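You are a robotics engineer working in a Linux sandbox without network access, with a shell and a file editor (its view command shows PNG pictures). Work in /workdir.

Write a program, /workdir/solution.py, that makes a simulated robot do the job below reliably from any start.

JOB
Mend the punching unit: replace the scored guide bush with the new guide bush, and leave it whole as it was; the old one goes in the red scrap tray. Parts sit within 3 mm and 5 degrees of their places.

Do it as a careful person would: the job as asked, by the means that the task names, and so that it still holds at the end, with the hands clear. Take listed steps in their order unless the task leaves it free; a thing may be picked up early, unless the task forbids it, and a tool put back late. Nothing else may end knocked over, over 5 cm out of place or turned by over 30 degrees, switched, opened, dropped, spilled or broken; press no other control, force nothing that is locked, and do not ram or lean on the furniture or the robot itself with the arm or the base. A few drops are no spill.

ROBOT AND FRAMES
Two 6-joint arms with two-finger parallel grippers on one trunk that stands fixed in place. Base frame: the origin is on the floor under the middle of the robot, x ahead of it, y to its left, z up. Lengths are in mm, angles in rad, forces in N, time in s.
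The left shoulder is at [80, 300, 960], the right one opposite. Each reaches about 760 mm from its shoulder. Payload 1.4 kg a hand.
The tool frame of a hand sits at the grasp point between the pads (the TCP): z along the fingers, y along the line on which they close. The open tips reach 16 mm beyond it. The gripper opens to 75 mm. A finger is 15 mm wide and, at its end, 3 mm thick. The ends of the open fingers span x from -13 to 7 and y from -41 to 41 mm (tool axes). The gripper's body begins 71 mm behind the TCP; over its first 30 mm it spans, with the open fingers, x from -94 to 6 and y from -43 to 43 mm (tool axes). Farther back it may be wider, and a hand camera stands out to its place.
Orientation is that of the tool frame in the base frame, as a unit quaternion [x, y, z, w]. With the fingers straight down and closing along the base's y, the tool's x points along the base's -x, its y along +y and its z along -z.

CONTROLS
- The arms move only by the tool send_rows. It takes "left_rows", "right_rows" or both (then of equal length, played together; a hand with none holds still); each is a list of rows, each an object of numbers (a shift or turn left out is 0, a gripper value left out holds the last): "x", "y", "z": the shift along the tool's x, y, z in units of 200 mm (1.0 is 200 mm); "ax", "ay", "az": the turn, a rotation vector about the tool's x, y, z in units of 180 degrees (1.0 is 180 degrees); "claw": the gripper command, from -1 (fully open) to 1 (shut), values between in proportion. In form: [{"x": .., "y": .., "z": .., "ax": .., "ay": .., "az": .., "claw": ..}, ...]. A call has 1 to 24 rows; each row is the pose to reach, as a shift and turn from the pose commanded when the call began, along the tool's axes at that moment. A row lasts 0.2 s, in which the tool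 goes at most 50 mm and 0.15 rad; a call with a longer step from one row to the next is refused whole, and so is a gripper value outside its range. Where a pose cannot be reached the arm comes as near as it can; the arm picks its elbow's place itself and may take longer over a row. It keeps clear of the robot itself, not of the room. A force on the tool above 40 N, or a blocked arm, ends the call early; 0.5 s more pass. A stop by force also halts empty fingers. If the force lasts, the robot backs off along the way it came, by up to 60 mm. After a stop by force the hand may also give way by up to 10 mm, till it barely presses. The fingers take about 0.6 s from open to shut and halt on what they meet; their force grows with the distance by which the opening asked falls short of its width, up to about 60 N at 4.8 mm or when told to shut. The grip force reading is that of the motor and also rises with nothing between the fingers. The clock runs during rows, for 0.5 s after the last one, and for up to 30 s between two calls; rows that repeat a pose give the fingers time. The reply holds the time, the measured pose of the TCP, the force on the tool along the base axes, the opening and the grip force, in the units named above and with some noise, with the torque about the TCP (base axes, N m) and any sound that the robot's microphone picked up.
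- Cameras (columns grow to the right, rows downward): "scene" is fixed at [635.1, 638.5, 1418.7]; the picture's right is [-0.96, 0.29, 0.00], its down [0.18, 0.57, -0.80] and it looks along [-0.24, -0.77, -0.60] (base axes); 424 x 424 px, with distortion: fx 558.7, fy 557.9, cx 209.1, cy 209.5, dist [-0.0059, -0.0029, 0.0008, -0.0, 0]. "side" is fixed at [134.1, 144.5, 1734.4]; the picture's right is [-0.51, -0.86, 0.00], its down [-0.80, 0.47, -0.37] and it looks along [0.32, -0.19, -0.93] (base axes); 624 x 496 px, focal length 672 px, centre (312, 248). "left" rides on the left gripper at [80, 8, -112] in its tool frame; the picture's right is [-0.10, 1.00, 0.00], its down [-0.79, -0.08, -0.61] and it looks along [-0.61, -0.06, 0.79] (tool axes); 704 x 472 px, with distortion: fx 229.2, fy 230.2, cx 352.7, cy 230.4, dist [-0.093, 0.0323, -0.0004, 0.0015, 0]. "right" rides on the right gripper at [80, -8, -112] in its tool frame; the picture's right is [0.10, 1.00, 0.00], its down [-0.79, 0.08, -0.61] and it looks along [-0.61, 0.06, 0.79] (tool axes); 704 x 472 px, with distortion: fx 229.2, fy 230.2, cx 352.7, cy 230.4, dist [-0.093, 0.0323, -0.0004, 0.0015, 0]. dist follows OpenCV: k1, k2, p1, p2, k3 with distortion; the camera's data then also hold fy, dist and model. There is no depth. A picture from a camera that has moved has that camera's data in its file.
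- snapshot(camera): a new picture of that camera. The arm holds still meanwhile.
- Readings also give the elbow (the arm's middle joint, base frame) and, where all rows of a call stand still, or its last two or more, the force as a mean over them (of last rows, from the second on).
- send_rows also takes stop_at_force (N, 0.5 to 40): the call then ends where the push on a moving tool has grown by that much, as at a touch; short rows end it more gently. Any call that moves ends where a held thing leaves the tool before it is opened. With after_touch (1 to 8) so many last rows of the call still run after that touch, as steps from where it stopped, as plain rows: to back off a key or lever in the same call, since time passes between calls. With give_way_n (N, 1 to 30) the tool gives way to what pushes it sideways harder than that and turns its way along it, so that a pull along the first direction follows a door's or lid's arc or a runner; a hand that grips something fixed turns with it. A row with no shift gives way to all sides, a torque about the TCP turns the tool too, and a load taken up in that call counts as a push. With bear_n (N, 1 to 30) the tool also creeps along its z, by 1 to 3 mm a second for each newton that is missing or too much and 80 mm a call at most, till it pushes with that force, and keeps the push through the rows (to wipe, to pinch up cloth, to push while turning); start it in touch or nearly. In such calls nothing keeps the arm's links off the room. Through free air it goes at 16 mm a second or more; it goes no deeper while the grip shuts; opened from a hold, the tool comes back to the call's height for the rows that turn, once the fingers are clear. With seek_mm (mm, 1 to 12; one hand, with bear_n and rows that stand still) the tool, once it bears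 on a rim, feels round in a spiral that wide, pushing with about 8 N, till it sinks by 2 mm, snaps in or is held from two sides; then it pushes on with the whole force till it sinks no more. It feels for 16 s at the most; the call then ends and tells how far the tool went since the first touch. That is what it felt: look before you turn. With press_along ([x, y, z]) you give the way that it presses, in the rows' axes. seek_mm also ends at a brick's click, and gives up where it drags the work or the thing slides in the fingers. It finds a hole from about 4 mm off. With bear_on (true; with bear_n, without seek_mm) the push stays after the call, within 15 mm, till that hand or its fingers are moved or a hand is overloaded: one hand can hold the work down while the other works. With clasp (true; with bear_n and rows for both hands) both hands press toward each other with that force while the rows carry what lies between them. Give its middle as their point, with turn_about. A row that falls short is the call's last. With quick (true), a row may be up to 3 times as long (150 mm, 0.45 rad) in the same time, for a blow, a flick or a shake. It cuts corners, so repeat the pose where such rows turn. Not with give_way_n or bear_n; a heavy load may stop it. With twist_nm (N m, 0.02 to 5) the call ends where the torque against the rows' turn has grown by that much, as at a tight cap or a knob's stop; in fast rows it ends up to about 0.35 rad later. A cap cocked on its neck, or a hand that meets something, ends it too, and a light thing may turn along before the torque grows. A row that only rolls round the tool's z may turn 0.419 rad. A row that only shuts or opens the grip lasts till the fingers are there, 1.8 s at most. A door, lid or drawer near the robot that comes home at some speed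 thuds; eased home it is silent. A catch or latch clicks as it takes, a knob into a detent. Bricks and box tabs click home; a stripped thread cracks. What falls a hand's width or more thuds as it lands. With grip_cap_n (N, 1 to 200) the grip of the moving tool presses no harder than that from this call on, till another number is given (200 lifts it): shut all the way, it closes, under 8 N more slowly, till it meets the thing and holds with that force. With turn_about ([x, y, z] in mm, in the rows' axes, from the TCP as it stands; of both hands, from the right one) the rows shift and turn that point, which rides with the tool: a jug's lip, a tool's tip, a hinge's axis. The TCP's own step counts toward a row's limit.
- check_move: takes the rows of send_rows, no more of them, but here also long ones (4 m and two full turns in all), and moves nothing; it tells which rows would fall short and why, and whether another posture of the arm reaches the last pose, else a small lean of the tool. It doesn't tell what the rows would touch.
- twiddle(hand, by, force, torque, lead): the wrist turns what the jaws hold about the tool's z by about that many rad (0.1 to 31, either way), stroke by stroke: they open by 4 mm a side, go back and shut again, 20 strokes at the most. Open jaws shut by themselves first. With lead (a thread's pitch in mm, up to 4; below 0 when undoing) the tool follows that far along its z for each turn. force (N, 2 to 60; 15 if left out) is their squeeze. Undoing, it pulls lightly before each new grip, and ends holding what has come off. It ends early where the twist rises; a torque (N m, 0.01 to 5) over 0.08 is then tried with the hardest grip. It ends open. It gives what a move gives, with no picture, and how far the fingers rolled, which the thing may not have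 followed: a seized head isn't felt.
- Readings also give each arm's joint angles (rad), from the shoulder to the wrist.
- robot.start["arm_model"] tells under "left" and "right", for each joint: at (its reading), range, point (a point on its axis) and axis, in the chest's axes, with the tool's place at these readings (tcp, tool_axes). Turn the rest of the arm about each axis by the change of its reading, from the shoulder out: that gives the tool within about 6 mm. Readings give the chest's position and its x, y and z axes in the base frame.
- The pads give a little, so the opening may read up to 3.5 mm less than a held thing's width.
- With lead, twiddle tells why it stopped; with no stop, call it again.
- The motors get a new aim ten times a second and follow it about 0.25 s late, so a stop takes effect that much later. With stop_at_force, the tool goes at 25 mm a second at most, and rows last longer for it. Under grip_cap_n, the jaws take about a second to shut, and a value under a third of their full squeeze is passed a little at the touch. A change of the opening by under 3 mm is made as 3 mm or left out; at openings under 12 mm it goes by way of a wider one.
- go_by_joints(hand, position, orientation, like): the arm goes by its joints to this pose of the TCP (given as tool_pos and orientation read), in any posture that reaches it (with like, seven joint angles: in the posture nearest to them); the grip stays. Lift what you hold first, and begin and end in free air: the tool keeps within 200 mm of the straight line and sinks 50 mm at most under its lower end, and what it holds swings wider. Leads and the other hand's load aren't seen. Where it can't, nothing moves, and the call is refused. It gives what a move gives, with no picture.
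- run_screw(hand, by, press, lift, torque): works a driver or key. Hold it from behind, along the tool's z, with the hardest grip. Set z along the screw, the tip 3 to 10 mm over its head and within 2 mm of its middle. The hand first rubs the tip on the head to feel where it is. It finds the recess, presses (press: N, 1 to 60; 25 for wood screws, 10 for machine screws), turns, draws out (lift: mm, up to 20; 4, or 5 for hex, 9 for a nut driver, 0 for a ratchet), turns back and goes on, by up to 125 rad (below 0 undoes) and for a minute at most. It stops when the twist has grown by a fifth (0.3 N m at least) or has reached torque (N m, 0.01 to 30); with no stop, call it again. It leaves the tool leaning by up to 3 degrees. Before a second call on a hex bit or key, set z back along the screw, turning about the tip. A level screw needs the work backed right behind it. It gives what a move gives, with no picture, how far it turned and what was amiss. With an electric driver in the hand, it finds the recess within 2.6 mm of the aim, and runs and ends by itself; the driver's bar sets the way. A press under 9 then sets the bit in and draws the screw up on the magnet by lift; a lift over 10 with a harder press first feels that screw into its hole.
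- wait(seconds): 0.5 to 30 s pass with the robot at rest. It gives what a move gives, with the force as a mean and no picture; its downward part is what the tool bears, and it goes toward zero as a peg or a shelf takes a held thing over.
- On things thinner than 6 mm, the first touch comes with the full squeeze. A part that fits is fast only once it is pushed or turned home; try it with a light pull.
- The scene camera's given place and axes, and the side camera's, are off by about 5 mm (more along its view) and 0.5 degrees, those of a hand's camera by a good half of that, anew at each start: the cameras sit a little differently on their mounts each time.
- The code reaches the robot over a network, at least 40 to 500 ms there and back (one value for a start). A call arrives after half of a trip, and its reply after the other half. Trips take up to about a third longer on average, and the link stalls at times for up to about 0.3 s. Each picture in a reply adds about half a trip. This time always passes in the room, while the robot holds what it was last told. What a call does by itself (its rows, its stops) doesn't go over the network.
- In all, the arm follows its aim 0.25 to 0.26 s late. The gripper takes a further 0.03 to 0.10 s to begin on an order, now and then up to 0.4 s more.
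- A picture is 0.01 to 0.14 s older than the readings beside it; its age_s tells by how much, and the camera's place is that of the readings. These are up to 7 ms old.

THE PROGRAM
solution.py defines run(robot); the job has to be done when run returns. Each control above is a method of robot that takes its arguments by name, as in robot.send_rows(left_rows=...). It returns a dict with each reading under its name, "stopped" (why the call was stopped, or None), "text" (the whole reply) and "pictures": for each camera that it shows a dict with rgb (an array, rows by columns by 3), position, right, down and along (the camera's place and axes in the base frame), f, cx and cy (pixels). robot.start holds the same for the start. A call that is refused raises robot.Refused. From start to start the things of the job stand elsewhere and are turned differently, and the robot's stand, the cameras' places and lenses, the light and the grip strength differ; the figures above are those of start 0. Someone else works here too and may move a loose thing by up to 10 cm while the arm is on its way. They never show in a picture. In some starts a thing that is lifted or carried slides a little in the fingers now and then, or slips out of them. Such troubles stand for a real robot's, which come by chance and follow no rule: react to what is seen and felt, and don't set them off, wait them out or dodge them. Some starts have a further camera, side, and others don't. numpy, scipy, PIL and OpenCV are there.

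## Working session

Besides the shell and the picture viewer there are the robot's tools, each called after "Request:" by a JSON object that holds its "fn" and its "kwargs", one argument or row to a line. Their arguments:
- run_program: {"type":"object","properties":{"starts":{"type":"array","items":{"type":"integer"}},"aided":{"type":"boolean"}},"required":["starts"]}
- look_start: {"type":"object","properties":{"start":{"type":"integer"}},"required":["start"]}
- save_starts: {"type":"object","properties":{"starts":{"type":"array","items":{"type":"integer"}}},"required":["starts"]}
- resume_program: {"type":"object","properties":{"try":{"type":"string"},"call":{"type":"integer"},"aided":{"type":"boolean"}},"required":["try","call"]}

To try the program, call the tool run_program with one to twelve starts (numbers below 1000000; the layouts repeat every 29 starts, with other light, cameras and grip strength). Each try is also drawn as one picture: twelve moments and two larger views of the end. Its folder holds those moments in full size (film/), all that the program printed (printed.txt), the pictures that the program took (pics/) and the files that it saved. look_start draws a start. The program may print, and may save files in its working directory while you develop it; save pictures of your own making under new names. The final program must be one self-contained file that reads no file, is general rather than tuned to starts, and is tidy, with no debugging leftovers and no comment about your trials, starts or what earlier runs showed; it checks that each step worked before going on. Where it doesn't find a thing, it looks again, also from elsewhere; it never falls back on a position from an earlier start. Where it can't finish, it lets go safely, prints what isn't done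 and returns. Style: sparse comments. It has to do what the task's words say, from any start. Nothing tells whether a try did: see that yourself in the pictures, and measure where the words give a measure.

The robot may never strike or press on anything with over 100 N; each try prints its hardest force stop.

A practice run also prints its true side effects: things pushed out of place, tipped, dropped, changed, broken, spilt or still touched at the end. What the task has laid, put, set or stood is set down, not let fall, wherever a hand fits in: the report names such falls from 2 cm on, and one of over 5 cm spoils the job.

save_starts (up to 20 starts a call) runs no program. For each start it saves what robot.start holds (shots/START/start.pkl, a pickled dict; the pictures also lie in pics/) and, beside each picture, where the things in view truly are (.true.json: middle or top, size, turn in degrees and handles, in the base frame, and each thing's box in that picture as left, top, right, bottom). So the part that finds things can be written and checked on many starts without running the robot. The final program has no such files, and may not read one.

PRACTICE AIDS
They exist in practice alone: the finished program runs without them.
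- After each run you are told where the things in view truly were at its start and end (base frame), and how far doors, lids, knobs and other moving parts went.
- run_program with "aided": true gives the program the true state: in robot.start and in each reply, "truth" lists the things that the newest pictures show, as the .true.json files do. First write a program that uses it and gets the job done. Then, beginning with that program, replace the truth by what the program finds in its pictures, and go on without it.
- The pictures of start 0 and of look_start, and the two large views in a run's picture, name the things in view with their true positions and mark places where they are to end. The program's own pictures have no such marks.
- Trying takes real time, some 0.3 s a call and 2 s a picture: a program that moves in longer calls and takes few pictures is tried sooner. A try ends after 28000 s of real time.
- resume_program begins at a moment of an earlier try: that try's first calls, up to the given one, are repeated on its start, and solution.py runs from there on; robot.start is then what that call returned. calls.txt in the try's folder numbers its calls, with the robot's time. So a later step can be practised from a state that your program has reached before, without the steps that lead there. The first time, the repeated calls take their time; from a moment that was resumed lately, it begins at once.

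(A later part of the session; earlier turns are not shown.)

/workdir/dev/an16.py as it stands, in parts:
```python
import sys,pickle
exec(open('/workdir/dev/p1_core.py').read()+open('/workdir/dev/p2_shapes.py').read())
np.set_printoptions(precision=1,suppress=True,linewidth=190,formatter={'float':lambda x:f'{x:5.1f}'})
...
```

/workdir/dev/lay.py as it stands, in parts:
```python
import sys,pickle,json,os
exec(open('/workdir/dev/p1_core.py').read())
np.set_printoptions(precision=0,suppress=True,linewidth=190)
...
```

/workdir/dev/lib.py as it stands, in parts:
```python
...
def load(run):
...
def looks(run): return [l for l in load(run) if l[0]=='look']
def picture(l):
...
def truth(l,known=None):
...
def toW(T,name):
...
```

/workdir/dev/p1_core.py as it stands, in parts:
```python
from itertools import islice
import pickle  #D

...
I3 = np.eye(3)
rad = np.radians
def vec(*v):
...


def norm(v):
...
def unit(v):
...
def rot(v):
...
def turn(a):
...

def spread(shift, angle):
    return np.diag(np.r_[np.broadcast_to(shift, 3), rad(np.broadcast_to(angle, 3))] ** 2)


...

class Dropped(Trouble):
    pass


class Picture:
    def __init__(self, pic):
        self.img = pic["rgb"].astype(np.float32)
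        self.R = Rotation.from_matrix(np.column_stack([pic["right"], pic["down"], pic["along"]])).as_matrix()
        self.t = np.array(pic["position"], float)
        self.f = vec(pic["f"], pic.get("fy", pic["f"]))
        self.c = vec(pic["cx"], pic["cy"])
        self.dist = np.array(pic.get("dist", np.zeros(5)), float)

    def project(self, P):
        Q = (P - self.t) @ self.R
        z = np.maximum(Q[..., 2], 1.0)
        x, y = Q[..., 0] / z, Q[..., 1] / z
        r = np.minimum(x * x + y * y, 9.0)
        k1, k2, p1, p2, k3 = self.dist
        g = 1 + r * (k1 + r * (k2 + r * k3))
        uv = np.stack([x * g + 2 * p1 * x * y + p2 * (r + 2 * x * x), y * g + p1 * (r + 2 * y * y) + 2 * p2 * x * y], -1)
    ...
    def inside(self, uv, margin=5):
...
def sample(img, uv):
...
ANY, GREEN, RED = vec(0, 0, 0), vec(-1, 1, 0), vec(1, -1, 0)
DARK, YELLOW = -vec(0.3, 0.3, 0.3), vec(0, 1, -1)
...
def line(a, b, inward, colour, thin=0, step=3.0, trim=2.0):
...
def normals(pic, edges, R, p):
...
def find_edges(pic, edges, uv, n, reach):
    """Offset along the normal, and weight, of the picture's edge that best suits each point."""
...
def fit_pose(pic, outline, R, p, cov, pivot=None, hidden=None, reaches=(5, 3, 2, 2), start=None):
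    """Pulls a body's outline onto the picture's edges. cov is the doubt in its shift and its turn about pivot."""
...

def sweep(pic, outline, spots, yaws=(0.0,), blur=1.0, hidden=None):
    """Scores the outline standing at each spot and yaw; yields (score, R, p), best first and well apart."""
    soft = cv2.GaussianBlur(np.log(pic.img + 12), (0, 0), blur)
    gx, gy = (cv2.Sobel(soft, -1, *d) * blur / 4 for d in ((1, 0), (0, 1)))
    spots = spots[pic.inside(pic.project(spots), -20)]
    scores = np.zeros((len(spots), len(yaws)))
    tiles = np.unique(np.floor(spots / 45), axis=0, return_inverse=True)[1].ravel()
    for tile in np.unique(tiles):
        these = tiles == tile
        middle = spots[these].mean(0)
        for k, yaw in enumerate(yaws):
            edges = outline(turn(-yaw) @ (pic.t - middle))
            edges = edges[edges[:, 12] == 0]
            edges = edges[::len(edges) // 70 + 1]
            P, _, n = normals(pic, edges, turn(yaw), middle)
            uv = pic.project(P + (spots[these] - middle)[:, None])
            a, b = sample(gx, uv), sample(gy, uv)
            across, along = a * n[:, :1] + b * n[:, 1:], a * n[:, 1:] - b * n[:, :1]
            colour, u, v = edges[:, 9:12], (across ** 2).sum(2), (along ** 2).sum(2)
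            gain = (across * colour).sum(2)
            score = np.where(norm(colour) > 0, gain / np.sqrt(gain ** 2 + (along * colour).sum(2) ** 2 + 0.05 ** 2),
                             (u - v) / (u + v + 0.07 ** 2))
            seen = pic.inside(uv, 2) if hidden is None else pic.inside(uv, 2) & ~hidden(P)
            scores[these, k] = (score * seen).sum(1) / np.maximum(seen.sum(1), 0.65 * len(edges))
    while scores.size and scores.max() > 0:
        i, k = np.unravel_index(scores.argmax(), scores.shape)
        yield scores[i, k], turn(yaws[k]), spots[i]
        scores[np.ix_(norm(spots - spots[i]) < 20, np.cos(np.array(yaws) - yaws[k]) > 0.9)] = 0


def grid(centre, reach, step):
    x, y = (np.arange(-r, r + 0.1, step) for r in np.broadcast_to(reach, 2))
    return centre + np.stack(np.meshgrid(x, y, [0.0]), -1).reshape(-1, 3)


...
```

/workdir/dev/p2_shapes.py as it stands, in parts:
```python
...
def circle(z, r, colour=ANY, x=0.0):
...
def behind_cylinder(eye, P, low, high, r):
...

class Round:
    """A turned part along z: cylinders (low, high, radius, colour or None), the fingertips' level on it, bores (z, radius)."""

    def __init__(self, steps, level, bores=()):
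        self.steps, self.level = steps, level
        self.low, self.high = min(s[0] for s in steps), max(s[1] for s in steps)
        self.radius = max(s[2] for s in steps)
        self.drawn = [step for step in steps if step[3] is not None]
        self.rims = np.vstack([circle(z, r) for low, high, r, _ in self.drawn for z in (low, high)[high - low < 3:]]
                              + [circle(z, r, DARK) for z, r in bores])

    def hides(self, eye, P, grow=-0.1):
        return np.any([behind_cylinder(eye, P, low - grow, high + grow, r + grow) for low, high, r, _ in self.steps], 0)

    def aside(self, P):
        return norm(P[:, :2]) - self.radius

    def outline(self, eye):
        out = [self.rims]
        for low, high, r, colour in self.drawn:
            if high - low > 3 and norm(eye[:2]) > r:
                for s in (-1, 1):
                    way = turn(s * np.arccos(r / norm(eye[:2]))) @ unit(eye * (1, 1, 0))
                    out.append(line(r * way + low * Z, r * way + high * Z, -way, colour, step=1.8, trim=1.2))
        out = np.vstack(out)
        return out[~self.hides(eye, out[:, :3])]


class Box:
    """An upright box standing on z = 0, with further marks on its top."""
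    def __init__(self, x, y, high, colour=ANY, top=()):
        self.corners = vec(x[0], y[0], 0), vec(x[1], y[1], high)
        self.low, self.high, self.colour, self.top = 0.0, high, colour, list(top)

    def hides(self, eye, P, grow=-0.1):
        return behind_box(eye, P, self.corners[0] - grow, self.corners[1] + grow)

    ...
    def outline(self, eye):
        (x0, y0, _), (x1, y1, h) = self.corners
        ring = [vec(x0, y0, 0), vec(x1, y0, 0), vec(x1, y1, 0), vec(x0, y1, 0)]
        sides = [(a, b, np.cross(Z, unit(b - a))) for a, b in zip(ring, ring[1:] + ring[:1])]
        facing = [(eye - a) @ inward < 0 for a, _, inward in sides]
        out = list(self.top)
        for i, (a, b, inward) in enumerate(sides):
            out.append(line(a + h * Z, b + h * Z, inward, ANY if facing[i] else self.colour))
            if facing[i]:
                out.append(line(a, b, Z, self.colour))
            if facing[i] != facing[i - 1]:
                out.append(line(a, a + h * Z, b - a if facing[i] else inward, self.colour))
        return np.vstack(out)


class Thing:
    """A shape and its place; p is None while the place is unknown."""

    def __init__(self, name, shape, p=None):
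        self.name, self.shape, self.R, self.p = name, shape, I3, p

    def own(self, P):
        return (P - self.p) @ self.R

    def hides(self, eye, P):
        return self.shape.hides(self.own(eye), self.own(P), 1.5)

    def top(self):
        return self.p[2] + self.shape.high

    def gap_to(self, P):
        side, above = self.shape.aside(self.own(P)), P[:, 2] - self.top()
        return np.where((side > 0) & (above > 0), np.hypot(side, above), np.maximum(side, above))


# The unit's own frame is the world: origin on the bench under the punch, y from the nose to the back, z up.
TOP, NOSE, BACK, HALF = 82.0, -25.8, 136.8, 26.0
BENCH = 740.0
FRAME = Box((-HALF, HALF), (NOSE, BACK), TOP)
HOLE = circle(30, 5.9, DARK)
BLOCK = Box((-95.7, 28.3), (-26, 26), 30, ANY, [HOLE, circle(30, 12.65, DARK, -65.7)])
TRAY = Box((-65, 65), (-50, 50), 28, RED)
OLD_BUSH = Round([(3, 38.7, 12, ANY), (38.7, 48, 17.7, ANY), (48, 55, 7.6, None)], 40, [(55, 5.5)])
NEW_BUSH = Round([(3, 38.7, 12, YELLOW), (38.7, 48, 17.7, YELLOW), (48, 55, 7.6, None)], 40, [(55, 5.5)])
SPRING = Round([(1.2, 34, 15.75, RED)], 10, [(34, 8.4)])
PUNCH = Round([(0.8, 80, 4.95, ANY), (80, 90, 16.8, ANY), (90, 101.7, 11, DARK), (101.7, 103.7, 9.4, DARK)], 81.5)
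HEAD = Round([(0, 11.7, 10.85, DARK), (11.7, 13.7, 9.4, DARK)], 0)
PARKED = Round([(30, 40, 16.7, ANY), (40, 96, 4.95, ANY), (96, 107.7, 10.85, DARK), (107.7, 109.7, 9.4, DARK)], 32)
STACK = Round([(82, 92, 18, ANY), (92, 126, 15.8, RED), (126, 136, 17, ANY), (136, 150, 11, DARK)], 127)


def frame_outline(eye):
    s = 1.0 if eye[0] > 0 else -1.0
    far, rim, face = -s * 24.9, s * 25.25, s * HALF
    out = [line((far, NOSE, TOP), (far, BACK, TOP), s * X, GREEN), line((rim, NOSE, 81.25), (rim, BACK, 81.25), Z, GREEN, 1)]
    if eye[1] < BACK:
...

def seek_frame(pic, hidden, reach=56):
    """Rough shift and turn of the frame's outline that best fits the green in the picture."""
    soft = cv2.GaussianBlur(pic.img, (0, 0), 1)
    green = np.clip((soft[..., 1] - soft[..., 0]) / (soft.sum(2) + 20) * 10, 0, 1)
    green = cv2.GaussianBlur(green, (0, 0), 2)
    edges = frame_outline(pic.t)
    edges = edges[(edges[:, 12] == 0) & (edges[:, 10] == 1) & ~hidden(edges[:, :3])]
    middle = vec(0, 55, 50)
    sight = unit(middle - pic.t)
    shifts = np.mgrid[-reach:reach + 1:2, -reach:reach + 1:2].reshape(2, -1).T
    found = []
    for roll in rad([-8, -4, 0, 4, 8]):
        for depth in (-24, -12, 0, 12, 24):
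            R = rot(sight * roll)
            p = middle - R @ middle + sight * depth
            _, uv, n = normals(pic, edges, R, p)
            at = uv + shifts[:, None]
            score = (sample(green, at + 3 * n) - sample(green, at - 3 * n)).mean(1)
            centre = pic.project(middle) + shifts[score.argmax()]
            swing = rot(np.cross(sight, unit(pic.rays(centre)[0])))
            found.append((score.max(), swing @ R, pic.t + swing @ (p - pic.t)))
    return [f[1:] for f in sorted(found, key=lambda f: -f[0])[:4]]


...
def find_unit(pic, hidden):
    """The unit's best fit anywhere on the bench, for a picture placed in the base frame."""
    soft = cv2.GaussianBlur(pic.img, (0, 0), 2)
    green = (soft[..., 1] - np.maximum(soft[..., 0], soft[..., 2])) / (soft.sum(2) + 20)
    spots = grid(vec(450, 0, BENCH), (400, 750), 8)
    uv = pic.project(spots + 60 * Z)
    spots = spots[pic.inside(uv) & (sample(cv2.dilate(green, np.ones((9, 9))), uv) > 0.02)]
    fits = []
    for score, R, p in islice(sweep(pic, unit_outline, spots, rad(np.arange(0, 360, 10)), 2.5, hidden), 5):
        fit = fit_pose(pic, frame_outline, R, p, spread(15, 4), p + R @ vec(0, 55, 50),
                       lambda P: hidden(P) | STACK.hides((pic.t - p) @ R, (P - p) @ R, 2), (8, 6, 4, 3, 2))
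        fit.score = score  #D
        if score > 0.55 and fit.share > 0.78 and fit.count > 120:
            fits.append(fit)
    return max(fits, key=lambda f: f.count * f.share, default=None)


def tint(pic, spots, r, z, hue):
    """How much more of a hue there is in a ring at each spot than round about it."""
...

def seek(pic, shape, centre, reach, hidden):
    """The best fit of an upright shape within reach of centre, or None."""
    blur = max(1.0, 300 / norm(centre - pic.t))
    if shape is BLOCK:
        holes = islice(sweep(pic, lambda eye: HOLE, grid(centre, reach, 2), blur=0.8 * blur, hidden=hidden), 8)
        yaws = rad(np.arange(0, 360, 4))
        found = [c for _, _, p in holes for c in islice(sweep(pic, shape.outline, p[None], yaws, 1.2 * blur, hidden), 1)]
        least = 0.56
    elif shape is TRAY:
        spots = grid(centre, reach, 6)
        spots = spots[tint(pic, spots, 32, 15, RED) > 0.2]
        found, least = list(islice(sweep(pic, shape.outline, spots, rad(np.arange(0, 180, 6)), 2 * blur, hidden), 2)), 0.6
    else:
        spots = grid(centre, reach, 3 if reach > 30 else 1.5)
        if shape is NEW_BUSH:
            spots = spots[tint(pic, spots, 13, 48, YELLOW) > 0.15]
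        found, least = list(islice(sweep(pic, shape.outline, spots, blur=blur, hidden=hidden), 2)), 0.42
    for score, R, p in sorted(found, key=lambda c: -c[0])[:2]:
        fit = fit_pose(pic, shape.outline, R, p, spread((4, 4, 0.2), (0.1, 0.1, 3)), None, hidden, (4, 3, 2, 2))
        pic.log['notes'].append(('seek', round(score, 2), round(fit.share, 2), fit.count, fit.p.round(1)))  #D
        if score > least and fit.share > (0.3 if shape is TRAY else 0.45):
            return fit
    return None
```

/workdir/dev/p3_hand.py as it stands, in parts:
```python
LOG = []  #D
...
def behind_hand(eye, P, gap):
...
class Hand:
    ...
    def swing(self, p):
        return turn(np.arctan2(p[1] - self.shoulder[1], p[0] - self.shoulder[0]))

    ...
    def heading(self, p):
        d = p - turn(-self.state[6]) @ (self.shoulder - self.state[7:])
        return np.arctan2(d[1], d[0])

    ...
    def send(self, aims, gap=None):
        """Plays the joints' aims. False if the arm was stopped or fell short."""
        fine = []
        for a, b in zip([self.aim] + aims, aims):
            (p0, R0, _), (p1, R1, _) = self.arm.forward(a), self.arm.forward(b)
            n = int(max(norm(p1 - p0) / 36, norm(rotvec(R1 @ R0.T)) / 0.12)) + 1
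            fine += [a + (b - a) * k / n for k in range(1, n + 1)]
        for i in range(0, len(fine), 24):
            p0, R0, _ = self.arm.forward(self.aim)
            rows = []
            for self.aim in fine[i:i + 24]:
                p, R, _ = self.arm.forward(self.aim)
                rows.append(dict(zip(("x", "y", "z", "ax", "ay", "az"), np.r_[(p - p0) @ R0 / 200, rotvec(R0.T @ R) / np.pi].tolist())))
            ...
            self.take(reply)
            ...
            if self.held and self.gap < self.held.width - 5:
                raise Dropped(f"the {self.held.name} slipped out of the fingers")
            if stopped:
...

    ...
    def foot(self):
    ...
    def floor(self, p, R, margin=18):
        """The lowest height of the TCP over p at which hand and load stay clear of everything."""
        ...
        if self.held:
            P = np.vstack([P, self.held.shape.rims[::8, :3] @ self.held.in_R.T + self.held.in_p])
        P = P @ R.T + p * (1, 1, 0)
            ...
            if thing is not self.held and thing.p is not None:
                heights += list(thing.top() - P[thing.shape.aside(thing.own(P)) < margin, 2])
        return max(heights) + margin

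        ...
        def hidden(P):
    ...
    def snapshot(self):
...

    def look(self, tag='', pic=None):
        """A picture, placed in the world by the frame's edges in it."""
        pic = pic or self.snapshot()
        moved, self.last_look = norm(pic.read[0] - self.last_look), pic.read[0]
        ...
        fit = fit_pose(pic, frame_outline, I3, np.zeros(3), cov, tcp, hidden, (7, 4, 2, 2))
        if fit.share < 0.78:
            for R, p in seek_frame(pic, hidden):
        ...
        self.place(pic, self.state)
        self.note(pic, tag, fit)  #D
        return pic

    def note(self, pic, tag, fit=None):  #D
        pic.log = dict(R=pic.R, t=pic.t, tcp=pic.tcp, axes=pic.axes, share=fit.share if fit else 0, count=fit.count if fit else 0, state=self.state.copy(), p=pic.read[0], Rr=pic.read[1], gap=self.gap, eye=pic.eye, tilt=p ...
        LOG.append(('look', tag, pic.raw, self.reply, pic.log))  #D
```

View /tmp/v.png

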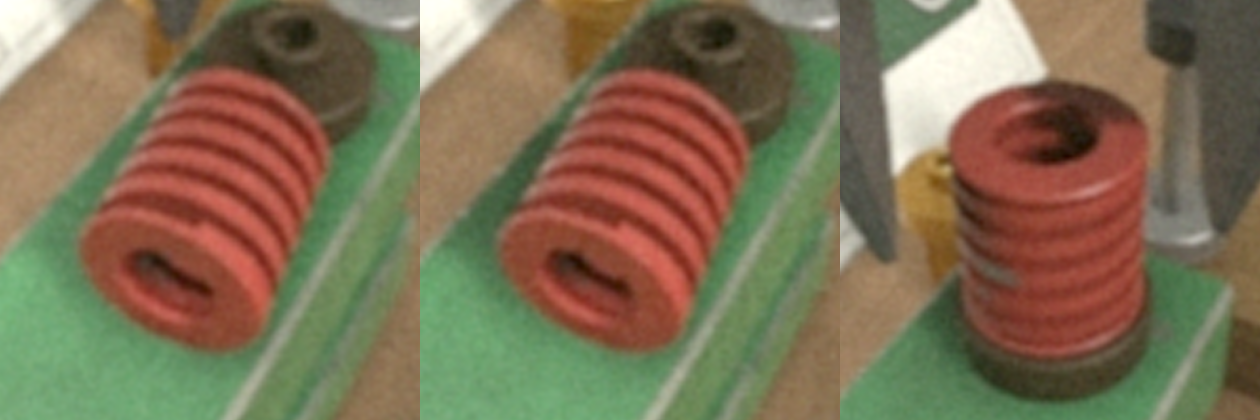

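```bash
cd /workdir; cat > /tmp/a.py <<'E'
exec(open('/workdir/dev/lib.py').read())
import os
for run in sorted(os.listdir('runs')):
    if run[:3] not in('023','024'): continue
    held=None; tr={}; aim=[]; pecks=[0,0]; ph=0
    for l in load(run):
        if l[0]=='look':
            held=l[4]['held'] or held
            if held=='spring': ph=1
            if l[1]=='aim' and l[4]['held']=='punch':
                pecks[ph]+=1
                if ph==0: aim+=[f"{x[1]:.1f}" for x in l[4]['notes'] if x[0]=='seek'][:1]
        if l[0]=='rub': tr.setdefault(held,[]).append(f'{l[2][2]:.1f}')
        if l[0]=='wring' and held!='scored bush': tr[held+'F']=max(tr.get(held+'F',0),round(l[3]))
    print(run[4:],'pecks',pecks[0],pecks[1]-1,' '.join(aim[:3]))
    for k in('new bush','spring'):
        if k in tr: print('    ',k[:3],len(tr[k]),' '.join(tr[k][:3]+['..']+tr[k][3:][-6:]),'F',tr.get(k+'F'))
E
python3 /tmp/a.py
```

```text
start0 pecks 1 -1 0.8
     new 9 -2.2 -2.5 -2.9 .. -2.5 -2.5 -2.7 -2.7 -3.6 -7.0 F 5
start1 pecks 1 1 0.7
     new 15 -1.6 -1.4 -1.9 .. -1.5 -1.8 -1.7 -3.9 -5.0 -7.8 F 4
     spr 41 -2.7 -3.1 -3.2 .. -4.1 -4.3 -4.4 -4.4 -4.3 -4.6 F 7
start2 pecks 1 4 0.5
     new 14 -3.0 -3.0 -3.0 .. -3.1 -3.5 -3.4 -3.9 -6.5 -7.8 F 4
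     spr 1 -5.4 .. F 7
start3 pecks 1 -1 0.7
start16 pecks 1 -1 0.7
     new 3 -3.4 -5.4 -8.7 .. F 4
     spr 176 0.8 0.8 0.6 .. -3.9 -3.8 -3.9 -3.8 -3.8 -3.9 F 5
start17 pecks 1 1 0.8
     new 26 -2.3 -2.4 -2.7 .. -4.5 -4.6 -4.6 -4.7 -6.5 -8.9 F 14
     spr 6 0.4 0.4 0.3 .. 0.1 -4.0 -6.1 F 5
start18 pecks 1 -1 0.6
start22 pecks 1 1 0.7
     new 14 -0.9 -0.8 -0.9 .. -3.0 -2.5 -2.6 -3.7 -6.6 -7.3 F 14
     spr 8 -0.5 -0.4 -0.2 .. -0.7 -0.5 -0.6 -4.1 -7.2 F 5
start25 pecks 13 1 0.2 0.4 0.2
     new 28 -1.6 -1.7 -1.7 .. -2.5 -2.6 -5.5 -6.2 -6.9 -7.4 F 10
     spr 4 -0.1 -0.1 -3.2 .. -5.0 F 5
start27 pecks 1 -1 0.8
     new 21 -1.6 -1.5 -1.3 .. -3.1 -3.3 -3.6 -4.1 -5.9 -9.5 F 4
     spr 176 -2.5 -2.8 -2.6 .. -4.0 -3.9 -4.0 -3.7 -3.8 -4.0 F 6
start28 pecks 1 -1 0.8
     new 13 -1.9 -2.3 -2.4 .. -2.7 -2.6 -2.7 -4.2 -6.9 -7.4 F 12
     spr 5 0.0 0.0 -1.8 .. -3.9 -5.3 F 5
start3 pecks 1 1 0.8
     new 10 -1.4 -2.1 -1.9 .. -3.8 -3.6 -3.9 -3.6 -5.4 -7.6 F 5
     spr 7 -1.0 -0.6 -1.0 .. -0.9 -0.8 -1.3 -5.2 F 5
start4 pecks 1 1 0.6
     new 35 -1.3 -1.5 -1.7 .. -6.4 -7.0 -6.6 -6.9 -6.8 -7.2 F 6
     spr 25 -1.0 -1.1 -1.1 .. -0.8 -1.2 -1.0 -1.1 -1.4 -5.1 F 5
start5 pecks 1 2 0.7
     new 19 -2.2 -2.9 -3.0 .. -2.9 -2.9 -3.3 -4.6 -6.5 -8.1 F 11
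     spr 5 -1.0 -0.9 -1.7 .. -3.6 -4.8 F 5
start7 pecks 1 2 0.7
     new 13 -2.4 -3.0 -3.0 .. -2.9 -3.0 -2.8 -2.6 -5.8 -7.0 F 4
     spr 2 -4.1 -6.9 .. F 5
start9 pecks 1 1 0.6
     new 61 -3.0 -3.8 -3.5 .. -4.2 -3.9 -3.9 -4.7 -6.9 -8.4 F 12
     spr 6 -0.7 -0.9 -0.8 .. -0.9 -3.7 -6.1 F 5
```

```bash
cd /workdir; mkdir -p dev/old/ctx6; cp dev/p?_*.py dev/old/ctx6/; cat > /tmp/a.py <<'E'
exec(open('/workdir/dev/lib.py').read())
import os
res={}
def cands(eye):
    s=1.0 if eye[0]>0 else -1.0; o={}
    for name,y,inw in (('nose',NOSE,Y),('back',BACK,-Y)):
        if (vec(0,y,0)-eye)@inw>15:
            yy=y+inw[1]*0.75
            o[name+' foot']=line((-24.4,y,0.8),(24.4,y,0.8),Z,GREEN)
            o[name+' bevel']=line((-24.4,yy,81.25),(24.4,yy,81.25),Z,GREEN,1)
            o[name+' far hi']=line((-s*24.6,y,52),(-s*24.6,y,80),s*X,GREEN)
            o[name+' far lo']=line((-s*24.6,y,1),(-s*24.6,y,26),s*X,GREEN)
            o[name+' near hi']=line((s*25.25,yy,52),(s*25.25,yy,80),s*X,GREEN,1)
            o[name+' near hi step']=line((s*26,y+inw[1]*1.3,52),(s*26,y+inw[1]*1.3,80),inw,GREEN)
            if name=='nose': o['nose low bevel']=line((-24.4,yy,27.7),(24.4,yy,27.7),Z,GREEN,1)
    return o
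for run in sorted(os.listdir('runs')):
    if run[:3] not in('024',): continue
    for l in looks(run):
        if l[4]['share']<0.93: continue
        pic=picture(l)
        for n,e in cands(pic.t).items():
            P,uv,nn=normals(pic,e,I3,np.zeros(3)); ok=pic.inside(uv)&~behind_hand(pic.eye,(P-pic.tcp)@pic.axes,pic.gap)&~STACK.hides(pic.t,P,1)
            if ok.sum()<4: continue
            off,w=find_edges(pic,e[ok],uv[ok],nn[ok],2)
            res.setdefault(n,[]).append((np.median(off),np.mean(w>0),np.mean((w>0)&(abs(off)<.9))))
np.set_printoptions(precision=2)
for n,v in res.items(): v=np.array(v); print(n,len(v),np.median(v,0),v[:,0].std().round(2))
E
python3 /tmp/a.py
```

```text
nose foot 399 [-0.75  0.94  0.31] 1.01
nose bevel 380 [-2.49  0.19  0.  ] 0.81
nose far hi 354 [0.   0.89 0.78] 0.33
nose far lo 387 [0.03 1.   0.88] 0.38
nose near hi 387 [-0.35  1.    1.  ] 0.41
nose near hi step 388 [0.05 1.   1.  ] 0.16
nose low bevel 392 [-2.3   0.38  0.  ] 0.66
back foot 1 [-0.31  1.    1.  ] 0.0
```

```bash
cd /workdir; python3 - <<'E'
s=open('/tmp/a.py').read()
a=s.index("            o[name+' foot']"); b=s.index("    return o")
s=s[:a]+"""            o[name+' foot']=line((-24.4,y,0),(24.4,y,0),Z,GREEN)
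            o[name+' foot any']=line((-24.4,y,0),(24.4,y,0),Z,DARK)
            o[name+' top']=line((-24.4,y,82),(24.4,y,82),-Z,ANY)
            o[name+' top dark']=line((-24.4,y,82),(24.4,y,82),-Z,DARK)
            o[name+' low']=line((-24.4,y,28.4),(24.4,y,28.4),-Z,ANY)
            o[name+' slot']=line((-24.4,y,50),(24.4,y,50),Z,ANY)
"""+s[b:]
exec(s)
E
```

```text
nose foot 399 [-0.5   0.94  0.44] 0.94
nose foot any 399 [-1.86  0.62  0.31] 1.33
nose top 380 [0.06 1.   0.94] 0.25
nose top dark 380 [-0.35  0.56  0.5 ] 0.88
nose low 392 [0.04 1.   0.94] 0.26
nose slot 387 [0.19 1.   0.88] 0.24
back foot 1 [0.02 1.   1.  ] 0.0
back foot any 1 [0.18 1.   1.  ] 0.0
```

```bash
cd /workdir; python3 - <<'E'
import re
def sub(path, old, new, n=1):
    s=open(path).read(); assert s.count(old)>=1,(path,old); open(path,'w').write(s.replace(old,new) if n==0 else s.replace(old,new,n))
p='dev/p1_core.py'
sub(p,'import pickle  #D','import pickle, sys  #D')
sub(p,'''class Dropped(Trouble):
    pass
''','''class Astray(Trouble):
    """A part is not where it was thought to be."""
''')
sub(p,'''def spread(shift, angle):''','''def bearing(v):
    return np.arctan2(v[1], v[0])


def spread(shift, angle):''')
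sub(p,'''        self.dist = np.array(pic.get("dist", np.zeros(5)), float)
''','''        self.dist = np.array(pic.get("dist", np.zeros(5)), float)
        self.blurred = {}

    def slopes(self, blur):
        if blur not in self.blurred:
            soft = cv2.GaussianBlur(np.log(self.img + 12), (0, 0), blur)
            self.blurred[blur] = [cv2.Sobel(soft, -1, *d) * blur / 4 for d in ((1, 0), (0, 1))]
        return self.blurred[blur]
''')
s=open(p).read(); a=s.index('def sweep('); b=s.index('def grid(')
s=s[:a]+'''def sweep(pic, outline, spots, turns=(I3,), blur=1.0, hidden=None):
    """Scores the outline at each spot and in each turn; yields (score, R, p), best first and well apart."""
    gx, gy = pic.slopes(blur)
    spots = spots[pic.inside(pic.project(spots), -20)]
    scores = np.zeros((len(spots), len(turns)))
    tiles = np.unique(np.floor((spots - spots.min(0, initial=np.inf)) / 45), axis=0, return_inverse=True)[1].ravel()
    for tile in np.unique(tiles):
        these = tiles == tile
        middle = spots[these].mean(0)
        for k, R in enumerate(turns):
            edges = outline((pic.t - middle) @ R)
            edges = edges[edges[:, 12] == 0]
            edges = edges[::len(edges) // 70 + 1]
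            P, _, n = normals(pic, edges, R, middle)
            uv = pic.project(P + (spots[these] - middle)[:, None])
            a, b = sample(gx, uv), sample(gy, uv)
            across, along = a * n[:, :1] + b * n[:, 1:], a * n[:, 1:] - b * n[:, :1]
            colour, u, v = edges[:, 9:12], (across ** 2).sum(2), (along ** 2).sum(2)
            gain = (across * colour).sum(2)
            score = np.where(norm(colour) > 0, gain / np.sqrt(gain ** 2 + (along * colour).sum(2) ** 2 + 0.05 ** 2),
                             (u - v) / (u + v + 0.07 ** 2))
            seen = pic.inside(uv, 2) if hidden is None else pic.inside(uv, 2) & ~hidden(P)
            scores[these, k] = (score * seen).sum(1) / np.maximum(seen.sum(1), 0.65 * len(edges))
    while scores.size and scores.max() > 0:
        i, k = np.unravel_index(scores.argmax(), scores.shape)
        yield scores[i, k], turns[k], spots[i]
        scores[np.ix_(norm(spots - spots[i]) < 20, [np.trace(R.T @ turns[k]) > 2.8 for R in turns])] = 0


def yaws(step, span=360):
    return [turn(a) for a in rad(np.arange(0, span, step))]


'''+s[b:]
open(p,'w').write(s)

p='dev/p2_shapes.py'
s=open(p).read(); a=s.index('class Round:'); b=s.index('    def outline(self, eye):\n        out = [self.rims]')
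s=s[:a]+'''class Round:
    """A turned part along z: cylinders (low, high, radius, colour or None if not drawn) and bores (z, radius).
    level is the fingertips' height on it when it stands, lying its tilt in degrees when it lies."""

    def __init__(self, steps, bores=(), level=0.0, lying=90.0):
        self.steps, self.level, self.lying = steps, level, rad(lying)
        self.high = max(step[1] for step in steps)
        low, high, self.radius, _ = max(steps, key=lambda step: step[2])
        self.waist = (low + high) / 2
        self.drawn = [step for step in steps if step[3] is not None]
        self.rims = np.vstack([circle(z, r) for low, high, r, _ in self.drawn for z in (low, high)[high - low < 3:]]
                              + [circle(z, r, DARK) for z, r in bores])
        self.hull = np.array([r * R[0] + z * Z for low, high, r, _ in steps
                              for z in np.linspace(low, high, 2 + int((high - low) / 20)) for R in yaws(45)])

    def hides(self, eye, P, grow=-0.1):
        return np.any([behind_cylinder(eye, P, low - grow, high + grow, r + grow) for low, high, r, _ in self.steps], 0)

    def aside(self, P, R):
        axis = R[:2, 2]
        s = np.clip(P[..., :2] @ axis / (axis @ axis + 1e-9), 0, self.high)
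        return norm(P[..., :2] - s[..., None] * axis) - self.radius

'''+s[b:]
open(p,'w').write(s)
sub(p,'''        self.corners = vec(x[0], y[0], 0), vec(x[1], y[1], high)
        self.low, self.high, self.colour, self.top = 0.0, high, colour, list(top)''','''        self.hull = np.array([(x[0], y[0], 0), (x[1], y[1], high)], float)
        self.high, self.colour, self.top = high, colour, list(top)''')
sub(p,'self.corners[0] - grow, self.corners[1] + grow','self.hull[0] - grow, self.hull[1] + grow')
sub(p,'''    def aside(self, P):
        d = np.maximum(self.corners[0] - P, P - self.corners[1])[:, :2]
        return norm(np.maximum(d, 0)) + np.minimum(d.max(1), 0)''','''    def aside(self, P, R):
        d = np.maximum(self.hull[0] - P @ R, P @ R - self.hull[1])[..., :2]
        return norm(np.maximum(d, 0)) + np.minimum(d.max(-1), 0)''')
sub(p,'(x1, y1, h) = self.corners','(x1, y1, h) = self.hull')
s=open(p).read(); a=s.index('class Thing:'); b=s.index('def seek_frame(')
s=s[:a]+'''class Thing:
    """A shape and its place; p is None while the place is unknown. A part has its home in the unit."""

    def __init__(self, name, shape, home=None):
        self.name, self.shape, self.whole, self.home, self.R, self.p = name, shape, shape, home, I3, None

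    def hides(self, eye, P):
        return self.shape.hides((eye - self.p) @ self.R, (P - self.p) @ self.R, 1.5)

    def aside(self, P):
        return self.shape.aside(P - self.p, self.R)

    def top(self):
        return self.p[2] + (self.shape.hull @ self.R[2]).max()

    def gap_to(self, P):
        side, above = self.aside(P), P[:, 2] - self.top()
        return np.where((side > 0) & (above > 0), np.hypot(side, above), np.maximum(side, above))

    def upright(self):
        return self.R[2, 2] > 0.97

    def waist(self):
        return self.p + self.shape.waist * self.R[:, 2]


def punch_shape(collar):
    return Round([(0.8, collar, 4.95, ANY), (collar, collar + 10, 16.8, ANY), (collar + 10, 90, 4.95, ANY),
                  (90, 101.7, 11, DARK), (101.7, 103.7, 9.4, DARK)], level=collar + 1.5, lying=88)


def bush_shape(colour):
    return Round([(0, 3, 11, None), (3, 38.7, 12, colour), (38.7, 48, 17.7, colour), (48, 55, 7.6, None)], [(55, 5.5)], 40, 80.5)


# The unit's own frame is the world: origin on the bench under the punch, y from the nose to the back, z up.
TOP, NOSE, BACK, HALF = 82.0, -25.8, 136.8, 26.0
BENCH, TRAY_FLOOR = 740.0, 4.0
FRAME = Box((-HALF, HALF), (NOSE, BACK), TOP)
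HOLE = circle(30, 5.9, DARK)
BLOCK = Box((-95.7, 28.3), (-26, 26), 30, ANY, [HOLE, circle(30, 12.65, DARK, -65.7)])
TRAY = Box((-65, 65), (-50, 50), 28, RED)
OLD_BUSH, NEW_BUSH = bush_shape(ANY), bush_shape(YELLOW)
SPRING = Round([(0, 1.2, 15, None), (1.2, 34, 15.75, RED)], [(0, 8.4), (34, 8.4)], 10)
PUNCH = punch_shape(80)
BARE_PUNCH = Round([(0.8, 90, 4.95, ANY), (90, 101.7, 11, DARK), (101.7, 103.7, 9.4, DARK)], lying=84)
HEAD = Round([(0, 11.7, 10.85, DARK), (11.7, 13.7, 9.4, DARK)])
COLLAR = Round([(0, 10, 16.7, ANY), (10, 22, 4.95, ANY), (22, 66, 5, None), (66, 104, 11, None)], level=2)
STACK = Round([(82, 92, 18, ANY), (92, 126, 15.8, RED), (126, 136, 17, ANY), (136, 150, 11, DARK)])


def frame_outline(eye):
    s = 1.0 if eye[0] > 0 else -1.0
    far, rim, face = -s * 24.9, s * 25.25, s * HALF
    out = [line((rim, NOSE, 81.25), (rim, BACK, 81.25), Z, GREEN, 1)]
    if eye[2] > TOP + 10:
        out.append(line((far, NOSE, TOP), (far, BACK, TOP), s * X, GREEN))
    for y, inward, ledges in ((NOSE, Y, (TOP, 50, 28.4)), (BACK, -Y, (TOP,))):
        if (y - eye[1]) * inward[1] > 15:
            out += [line((far, y, z), (-far, y, z), -Z, ANY) for z in ledges]
            out += [line((-s * 24.6, y, low), (-s * 24.6, y, high), s * X, GREEN) for low, high in ((1, 26), (52, 80))]
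        elif (y - eye[1]) * inward[1] < 0 and eye[2] > TOP + 10:
            out.append(line((far, y, TOP), (-far, y, TOP), inward, GREEN))
    if abs(eye[0]) > HALF + 15:
        out += [line((face, 135.5, 1), (face, 135.5, 80.5), -Y, GREEN), line((face, -24.4, 0.8), (face, 135.5, 0.8), Z, GREEN),
                line((face, -24.5, 52), (face, -24.5, 80.5), Y, GREEN), line((face, -24.3, 1), (face, -24.3, 26), Y, GREEN),
                line((rim, NOSE, 27.7), (rim, 66, 27.7), Z, GREEN, 1)]
        if s < 0:
            out += [line((face, 66, 24), (face, 122, 24), -Z, -DARK), line((face, 66, 4.3), (face, 66, 24), Y, -DARK),
                    line((face, 121.9, 4.3), (face, 121.9, 24), -Y, -DARK)]
    return np.vstack(out)


'''+s[b:]
s=s.replace("rad(np.arange(0, 360, 10)), 2.5","yaws(10), 2.5")
a=s.index('def seek(pic')
s=s[:a]+'''def seek(pic, shape, centre, reach, hidden, R=I3):
    """The best fit within reach of centre and on its level, or None. A turned part keeps the tilt of R."""
    blur = max(1.0, 300 / norm(centre - pic.t))
    if shape is BLOCK:
        holes = islice(sweep(pic, lambda eye: HOLE, grid(centre, reach, 2), blur=0.8 * blur, hidden=hidden), 8)
        found = [c for _, _, p in holes for c in islice(sweep(pic, shape.outline, p[None], yaws(4), 1.2 * blur, hidden), 1)]
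        least = 0.56
    elif shape is TRAY:
        spots = grid(centre, reach, 6)
        spots = spots[tint(pic, spots, 32, 15, RED) > 0.2]
        found, least = list(islice(sweep(pic, shape.outline, spots, yaws(6, 180), 2 * blur, hidden), 2)), 0.6
    else:
        spots = grid(centre, reach, 3 if reach > 30 else 1.5)
        if shape is NEW_BUSH and reach > 30:
            spots = spots[tint(pic, spots, 13, 48, YELLOW) > 0.15]
        found, least = list(islice(sweep(pic, shape.outline, spots, [R], blur, hidden), 2)), 0.42
    for score, R, p in sorted(found, key=lambda c: -c[0])[:2]:
        fit = fit_pose(pic, shape.outline, R, p, spread((4, 4, 0.01), (0.01, 0.01, 3)), None, hidden, (4, 3, 2, 2))
        pic.log['notes'].append(('seek', round(score, 2), round(fit.share, 2), fit.count, fit.p.round(1)))  #D
        if score > least and fit.share > (0.3 if shape is TRAY else 0.45):
            return fit
    return None


def resting(pic, shape, tilts, spots, ground, hidden, count=1):
    """The best matches (score, R, p) of a turned part that rests with its middle over the spots, in any of these tilts."""
    blur, found = max(1.0, 350 / norm(spots.mean(0) - pic.t)), []
    for tilt in tilts:
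        for R in yaws(360 / (1 + int(24 * np.sin(tilt)))):
            R = R @ rot(Y * tilt)
            middle = R[:, 2] * shape.high / 2
            hull = shape.hull @ R.T - middle
            z = (ground(spots[:, None] + hull) - hull[:, 2]).max(1)
            found += islice(sweep(pic, shape.outline, np.c_[spots[:, :2], z] - middle, [R], blur, hidden), count)
    return sorted(found, key=lambda c: -c[0])
'''
open(p,'w').write(s)

p='dev/p3_hand.py'
sub(p,'''                raise Dropped(f"the {self.held.name} slipped out of the fingers")''','''                part = self.held
                part.p, self.held = self.foot(), None
                LOG.append(('drop', part.name, part.p))  #D
                raise Astray(f"the {part.name} slipped out of the fingers")''')
sub(p,'self.held.shape.rims[::8, :3] @','self.held.shape.hull @')
sub(p,'thing.shape.aside(thing.own(P))','thing.aside(P)')
sub(p,'''        return turn(np.arctan2(p[1] - self.shoulder[1], p[0] - self.shoulder[0]))''','''        return turn(bearing(p - self.shoulder))''')
sub(p,'''        d = p - turn(-self.state[6]) @ (self.shoulder - self.state[7:])
        return np.arctan2(d[1], d[0])''','''        return bearing(p - turn(-self.state[6]) @ (self.shoulder - self.state[7:]))''')
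sub(p,'''    def look(self, tag='', pic=None):
        """A picture, placed in the world by the frame's edges in it."""
        pic = pic or self.snapshot()''','''    def look(self):
        """A picture, placed in the world by the frame's edges in it."""
        pic = self.snapshot()''')
sub(p,'if fit.share < 0.78:','if fit.share < 0.88:')
sub(p,"self.note(pic, tag, fit)  #D","self.note(pic, next(f for f in (sys._getframe(i).f_code.co_name for i in range(1, 6)) if f not in ('look', 'watch')), fit)  #D")
sub(p,"things={t.name: (t.R, t.p) for t in self.things},","things={t.name: (t.R, t.p) for t in self.things}, steps={t.name: t.shape.steps for t in self.things[3:]},")
E
cat > /tmp/a.py <<'E'
exec(open('/workdir/dev/lib.py').read())
import os
# frame fit with the new outline: from the logged pose and from disturbed poses
rng=np.random.default_rng(0); out=[]
for run in ('024_start25','024_start18','024_start9','024_start4'):
    L=looks(run)
    for k in range(2,len(L),3):
        l=L[k]; pic=picture(l)
        if l[4]['share']<.85: continue
        th=[]
        for n,sh in (('scored bush',OLD_BUSH),('new bush',NEW_BUSH),('spring',SPRING),('punch',PUNCH)):
            t=Thing(n,sh); t.R,t.p=l[4]['things'][n]
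            if t.p is not None: th.append(t)
        hid=lambda P: np.any([behind_hand(pic.eye,(P-pic.tcp)@pic.axes,pic.gap)]+[t.hides(pic.t,P) for t in th],0)
        f=fit_pose(pic,frame_outline,I3,np.zeros(3),spread(3,.5),pic.tcp,hid,(3,2,2))
        out.append(np.r_[l[4]['share'],f.share,f.count-l[4]['count'],f.x[:3],np.degrees(f.x[3:])])
np.set_printoptions(precision=2); out=np.array(out); print(len(out),out.mean(0),out.std(0),out[:,1].min(),sep='\n')
E
python3 /tmp/a.py
```

```text
77
[ 0.96  0.95 33.49 -0.   -0.02  0.06 -0.   -0.    0.  ]
[ 0.03  0.04 27.14  0.21  0.25  0.44  0.09  0.03  0.04]
0.7898089171974523
```

```bash
cd /workdir; cat > /tmp/a.py <<'E'
exec(open('/workdir/dev/lib.py').read())
import os
rows=[]
for run in sorted(os.listdir('runs')):
    if run[:3] not in('023','024'): continue
    L=looks(run); T={}; s=''
    for k,l in enumerate(L):
        T=truth(l,T); d=l[4]
        if l[1]=='lift' and L[k-1][1]=='gripped':
            x=[x for x in d['notes'] if x[0]=='held'][0]; a=L[k-1][4]['axes']; rad_=np.cross(a[:,1],Z)
            if d['held'] in('spring','new bush','punch'): rows.append((d['held'],np.degrees(a[2,1]),x[4]@rad_))
            if d['held']=='spring' and not s: s=f"spring z {d['things']['spring'][1][2]:.1f} old {toW(T,'scored guide bush')[0]}"
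    print(run[4:],s,end=' | ')
print()
for n in ('spring','new bush','punch'):
    v=np.array([r[1:] for r in rows if r[0]==n]); print(n,len(v),v.mean(0),v.std(0),np.polyfit(*v.T,1).round(2).tolist(),np.corrcoef(v.T)[0,1].round(2))
E
python3 /tmp/a.py
```

```text
start0 spring z 107.5 old [ 0.   0.5 72. ] | start1 spring z 108.7 old [ 0.   0.5 71. ] | start2 spring z 106.7 old [ 0.  -0.5 72. ] | start3 spring z 106.4 old [ 0.  -0.5 72. ] | start16 spring z 109.2 old [ 0.   0.5 71. ] | start17 spring z 107.9 old [ 0.  -0.5 71. ] | start18 spring z 109.4 old [-0.   0.3 71. ] | start22 spring z 106.9 old [ 0.  -0.5 71. ] | start25 spring z 106.7 old [ 0.   0.5 72. ] | start27 spring z 110.0 old [ 0.   0.3 71. ] | start28 spring z 108.9 old [ 0.   0.5 72. ] | start3 spring z 106.3 old [ 0.  -0.5 72. ] | start4 spring z 108.1 old [ 0.  -0.5 71. ] | start5 spring z 110.0 old [ 0.  -0.5 71. ] | start7 spring z 106.5 old [ 0.  -0.5 72. ] | start9 spring z 111.1 old [-0.   0.3 72. ] | 
spring 30 [-0.1 -0.1] [0.2 0.2] [0.17, -0.03] 0.22
new bush 14 [ 0.1 -0.1] [0.1 0.5] [-0.06, -0.1] -0.02
punch 26 [0.  0.1] [0.2 0.2] [-0.06, 0.11] -0.06
```

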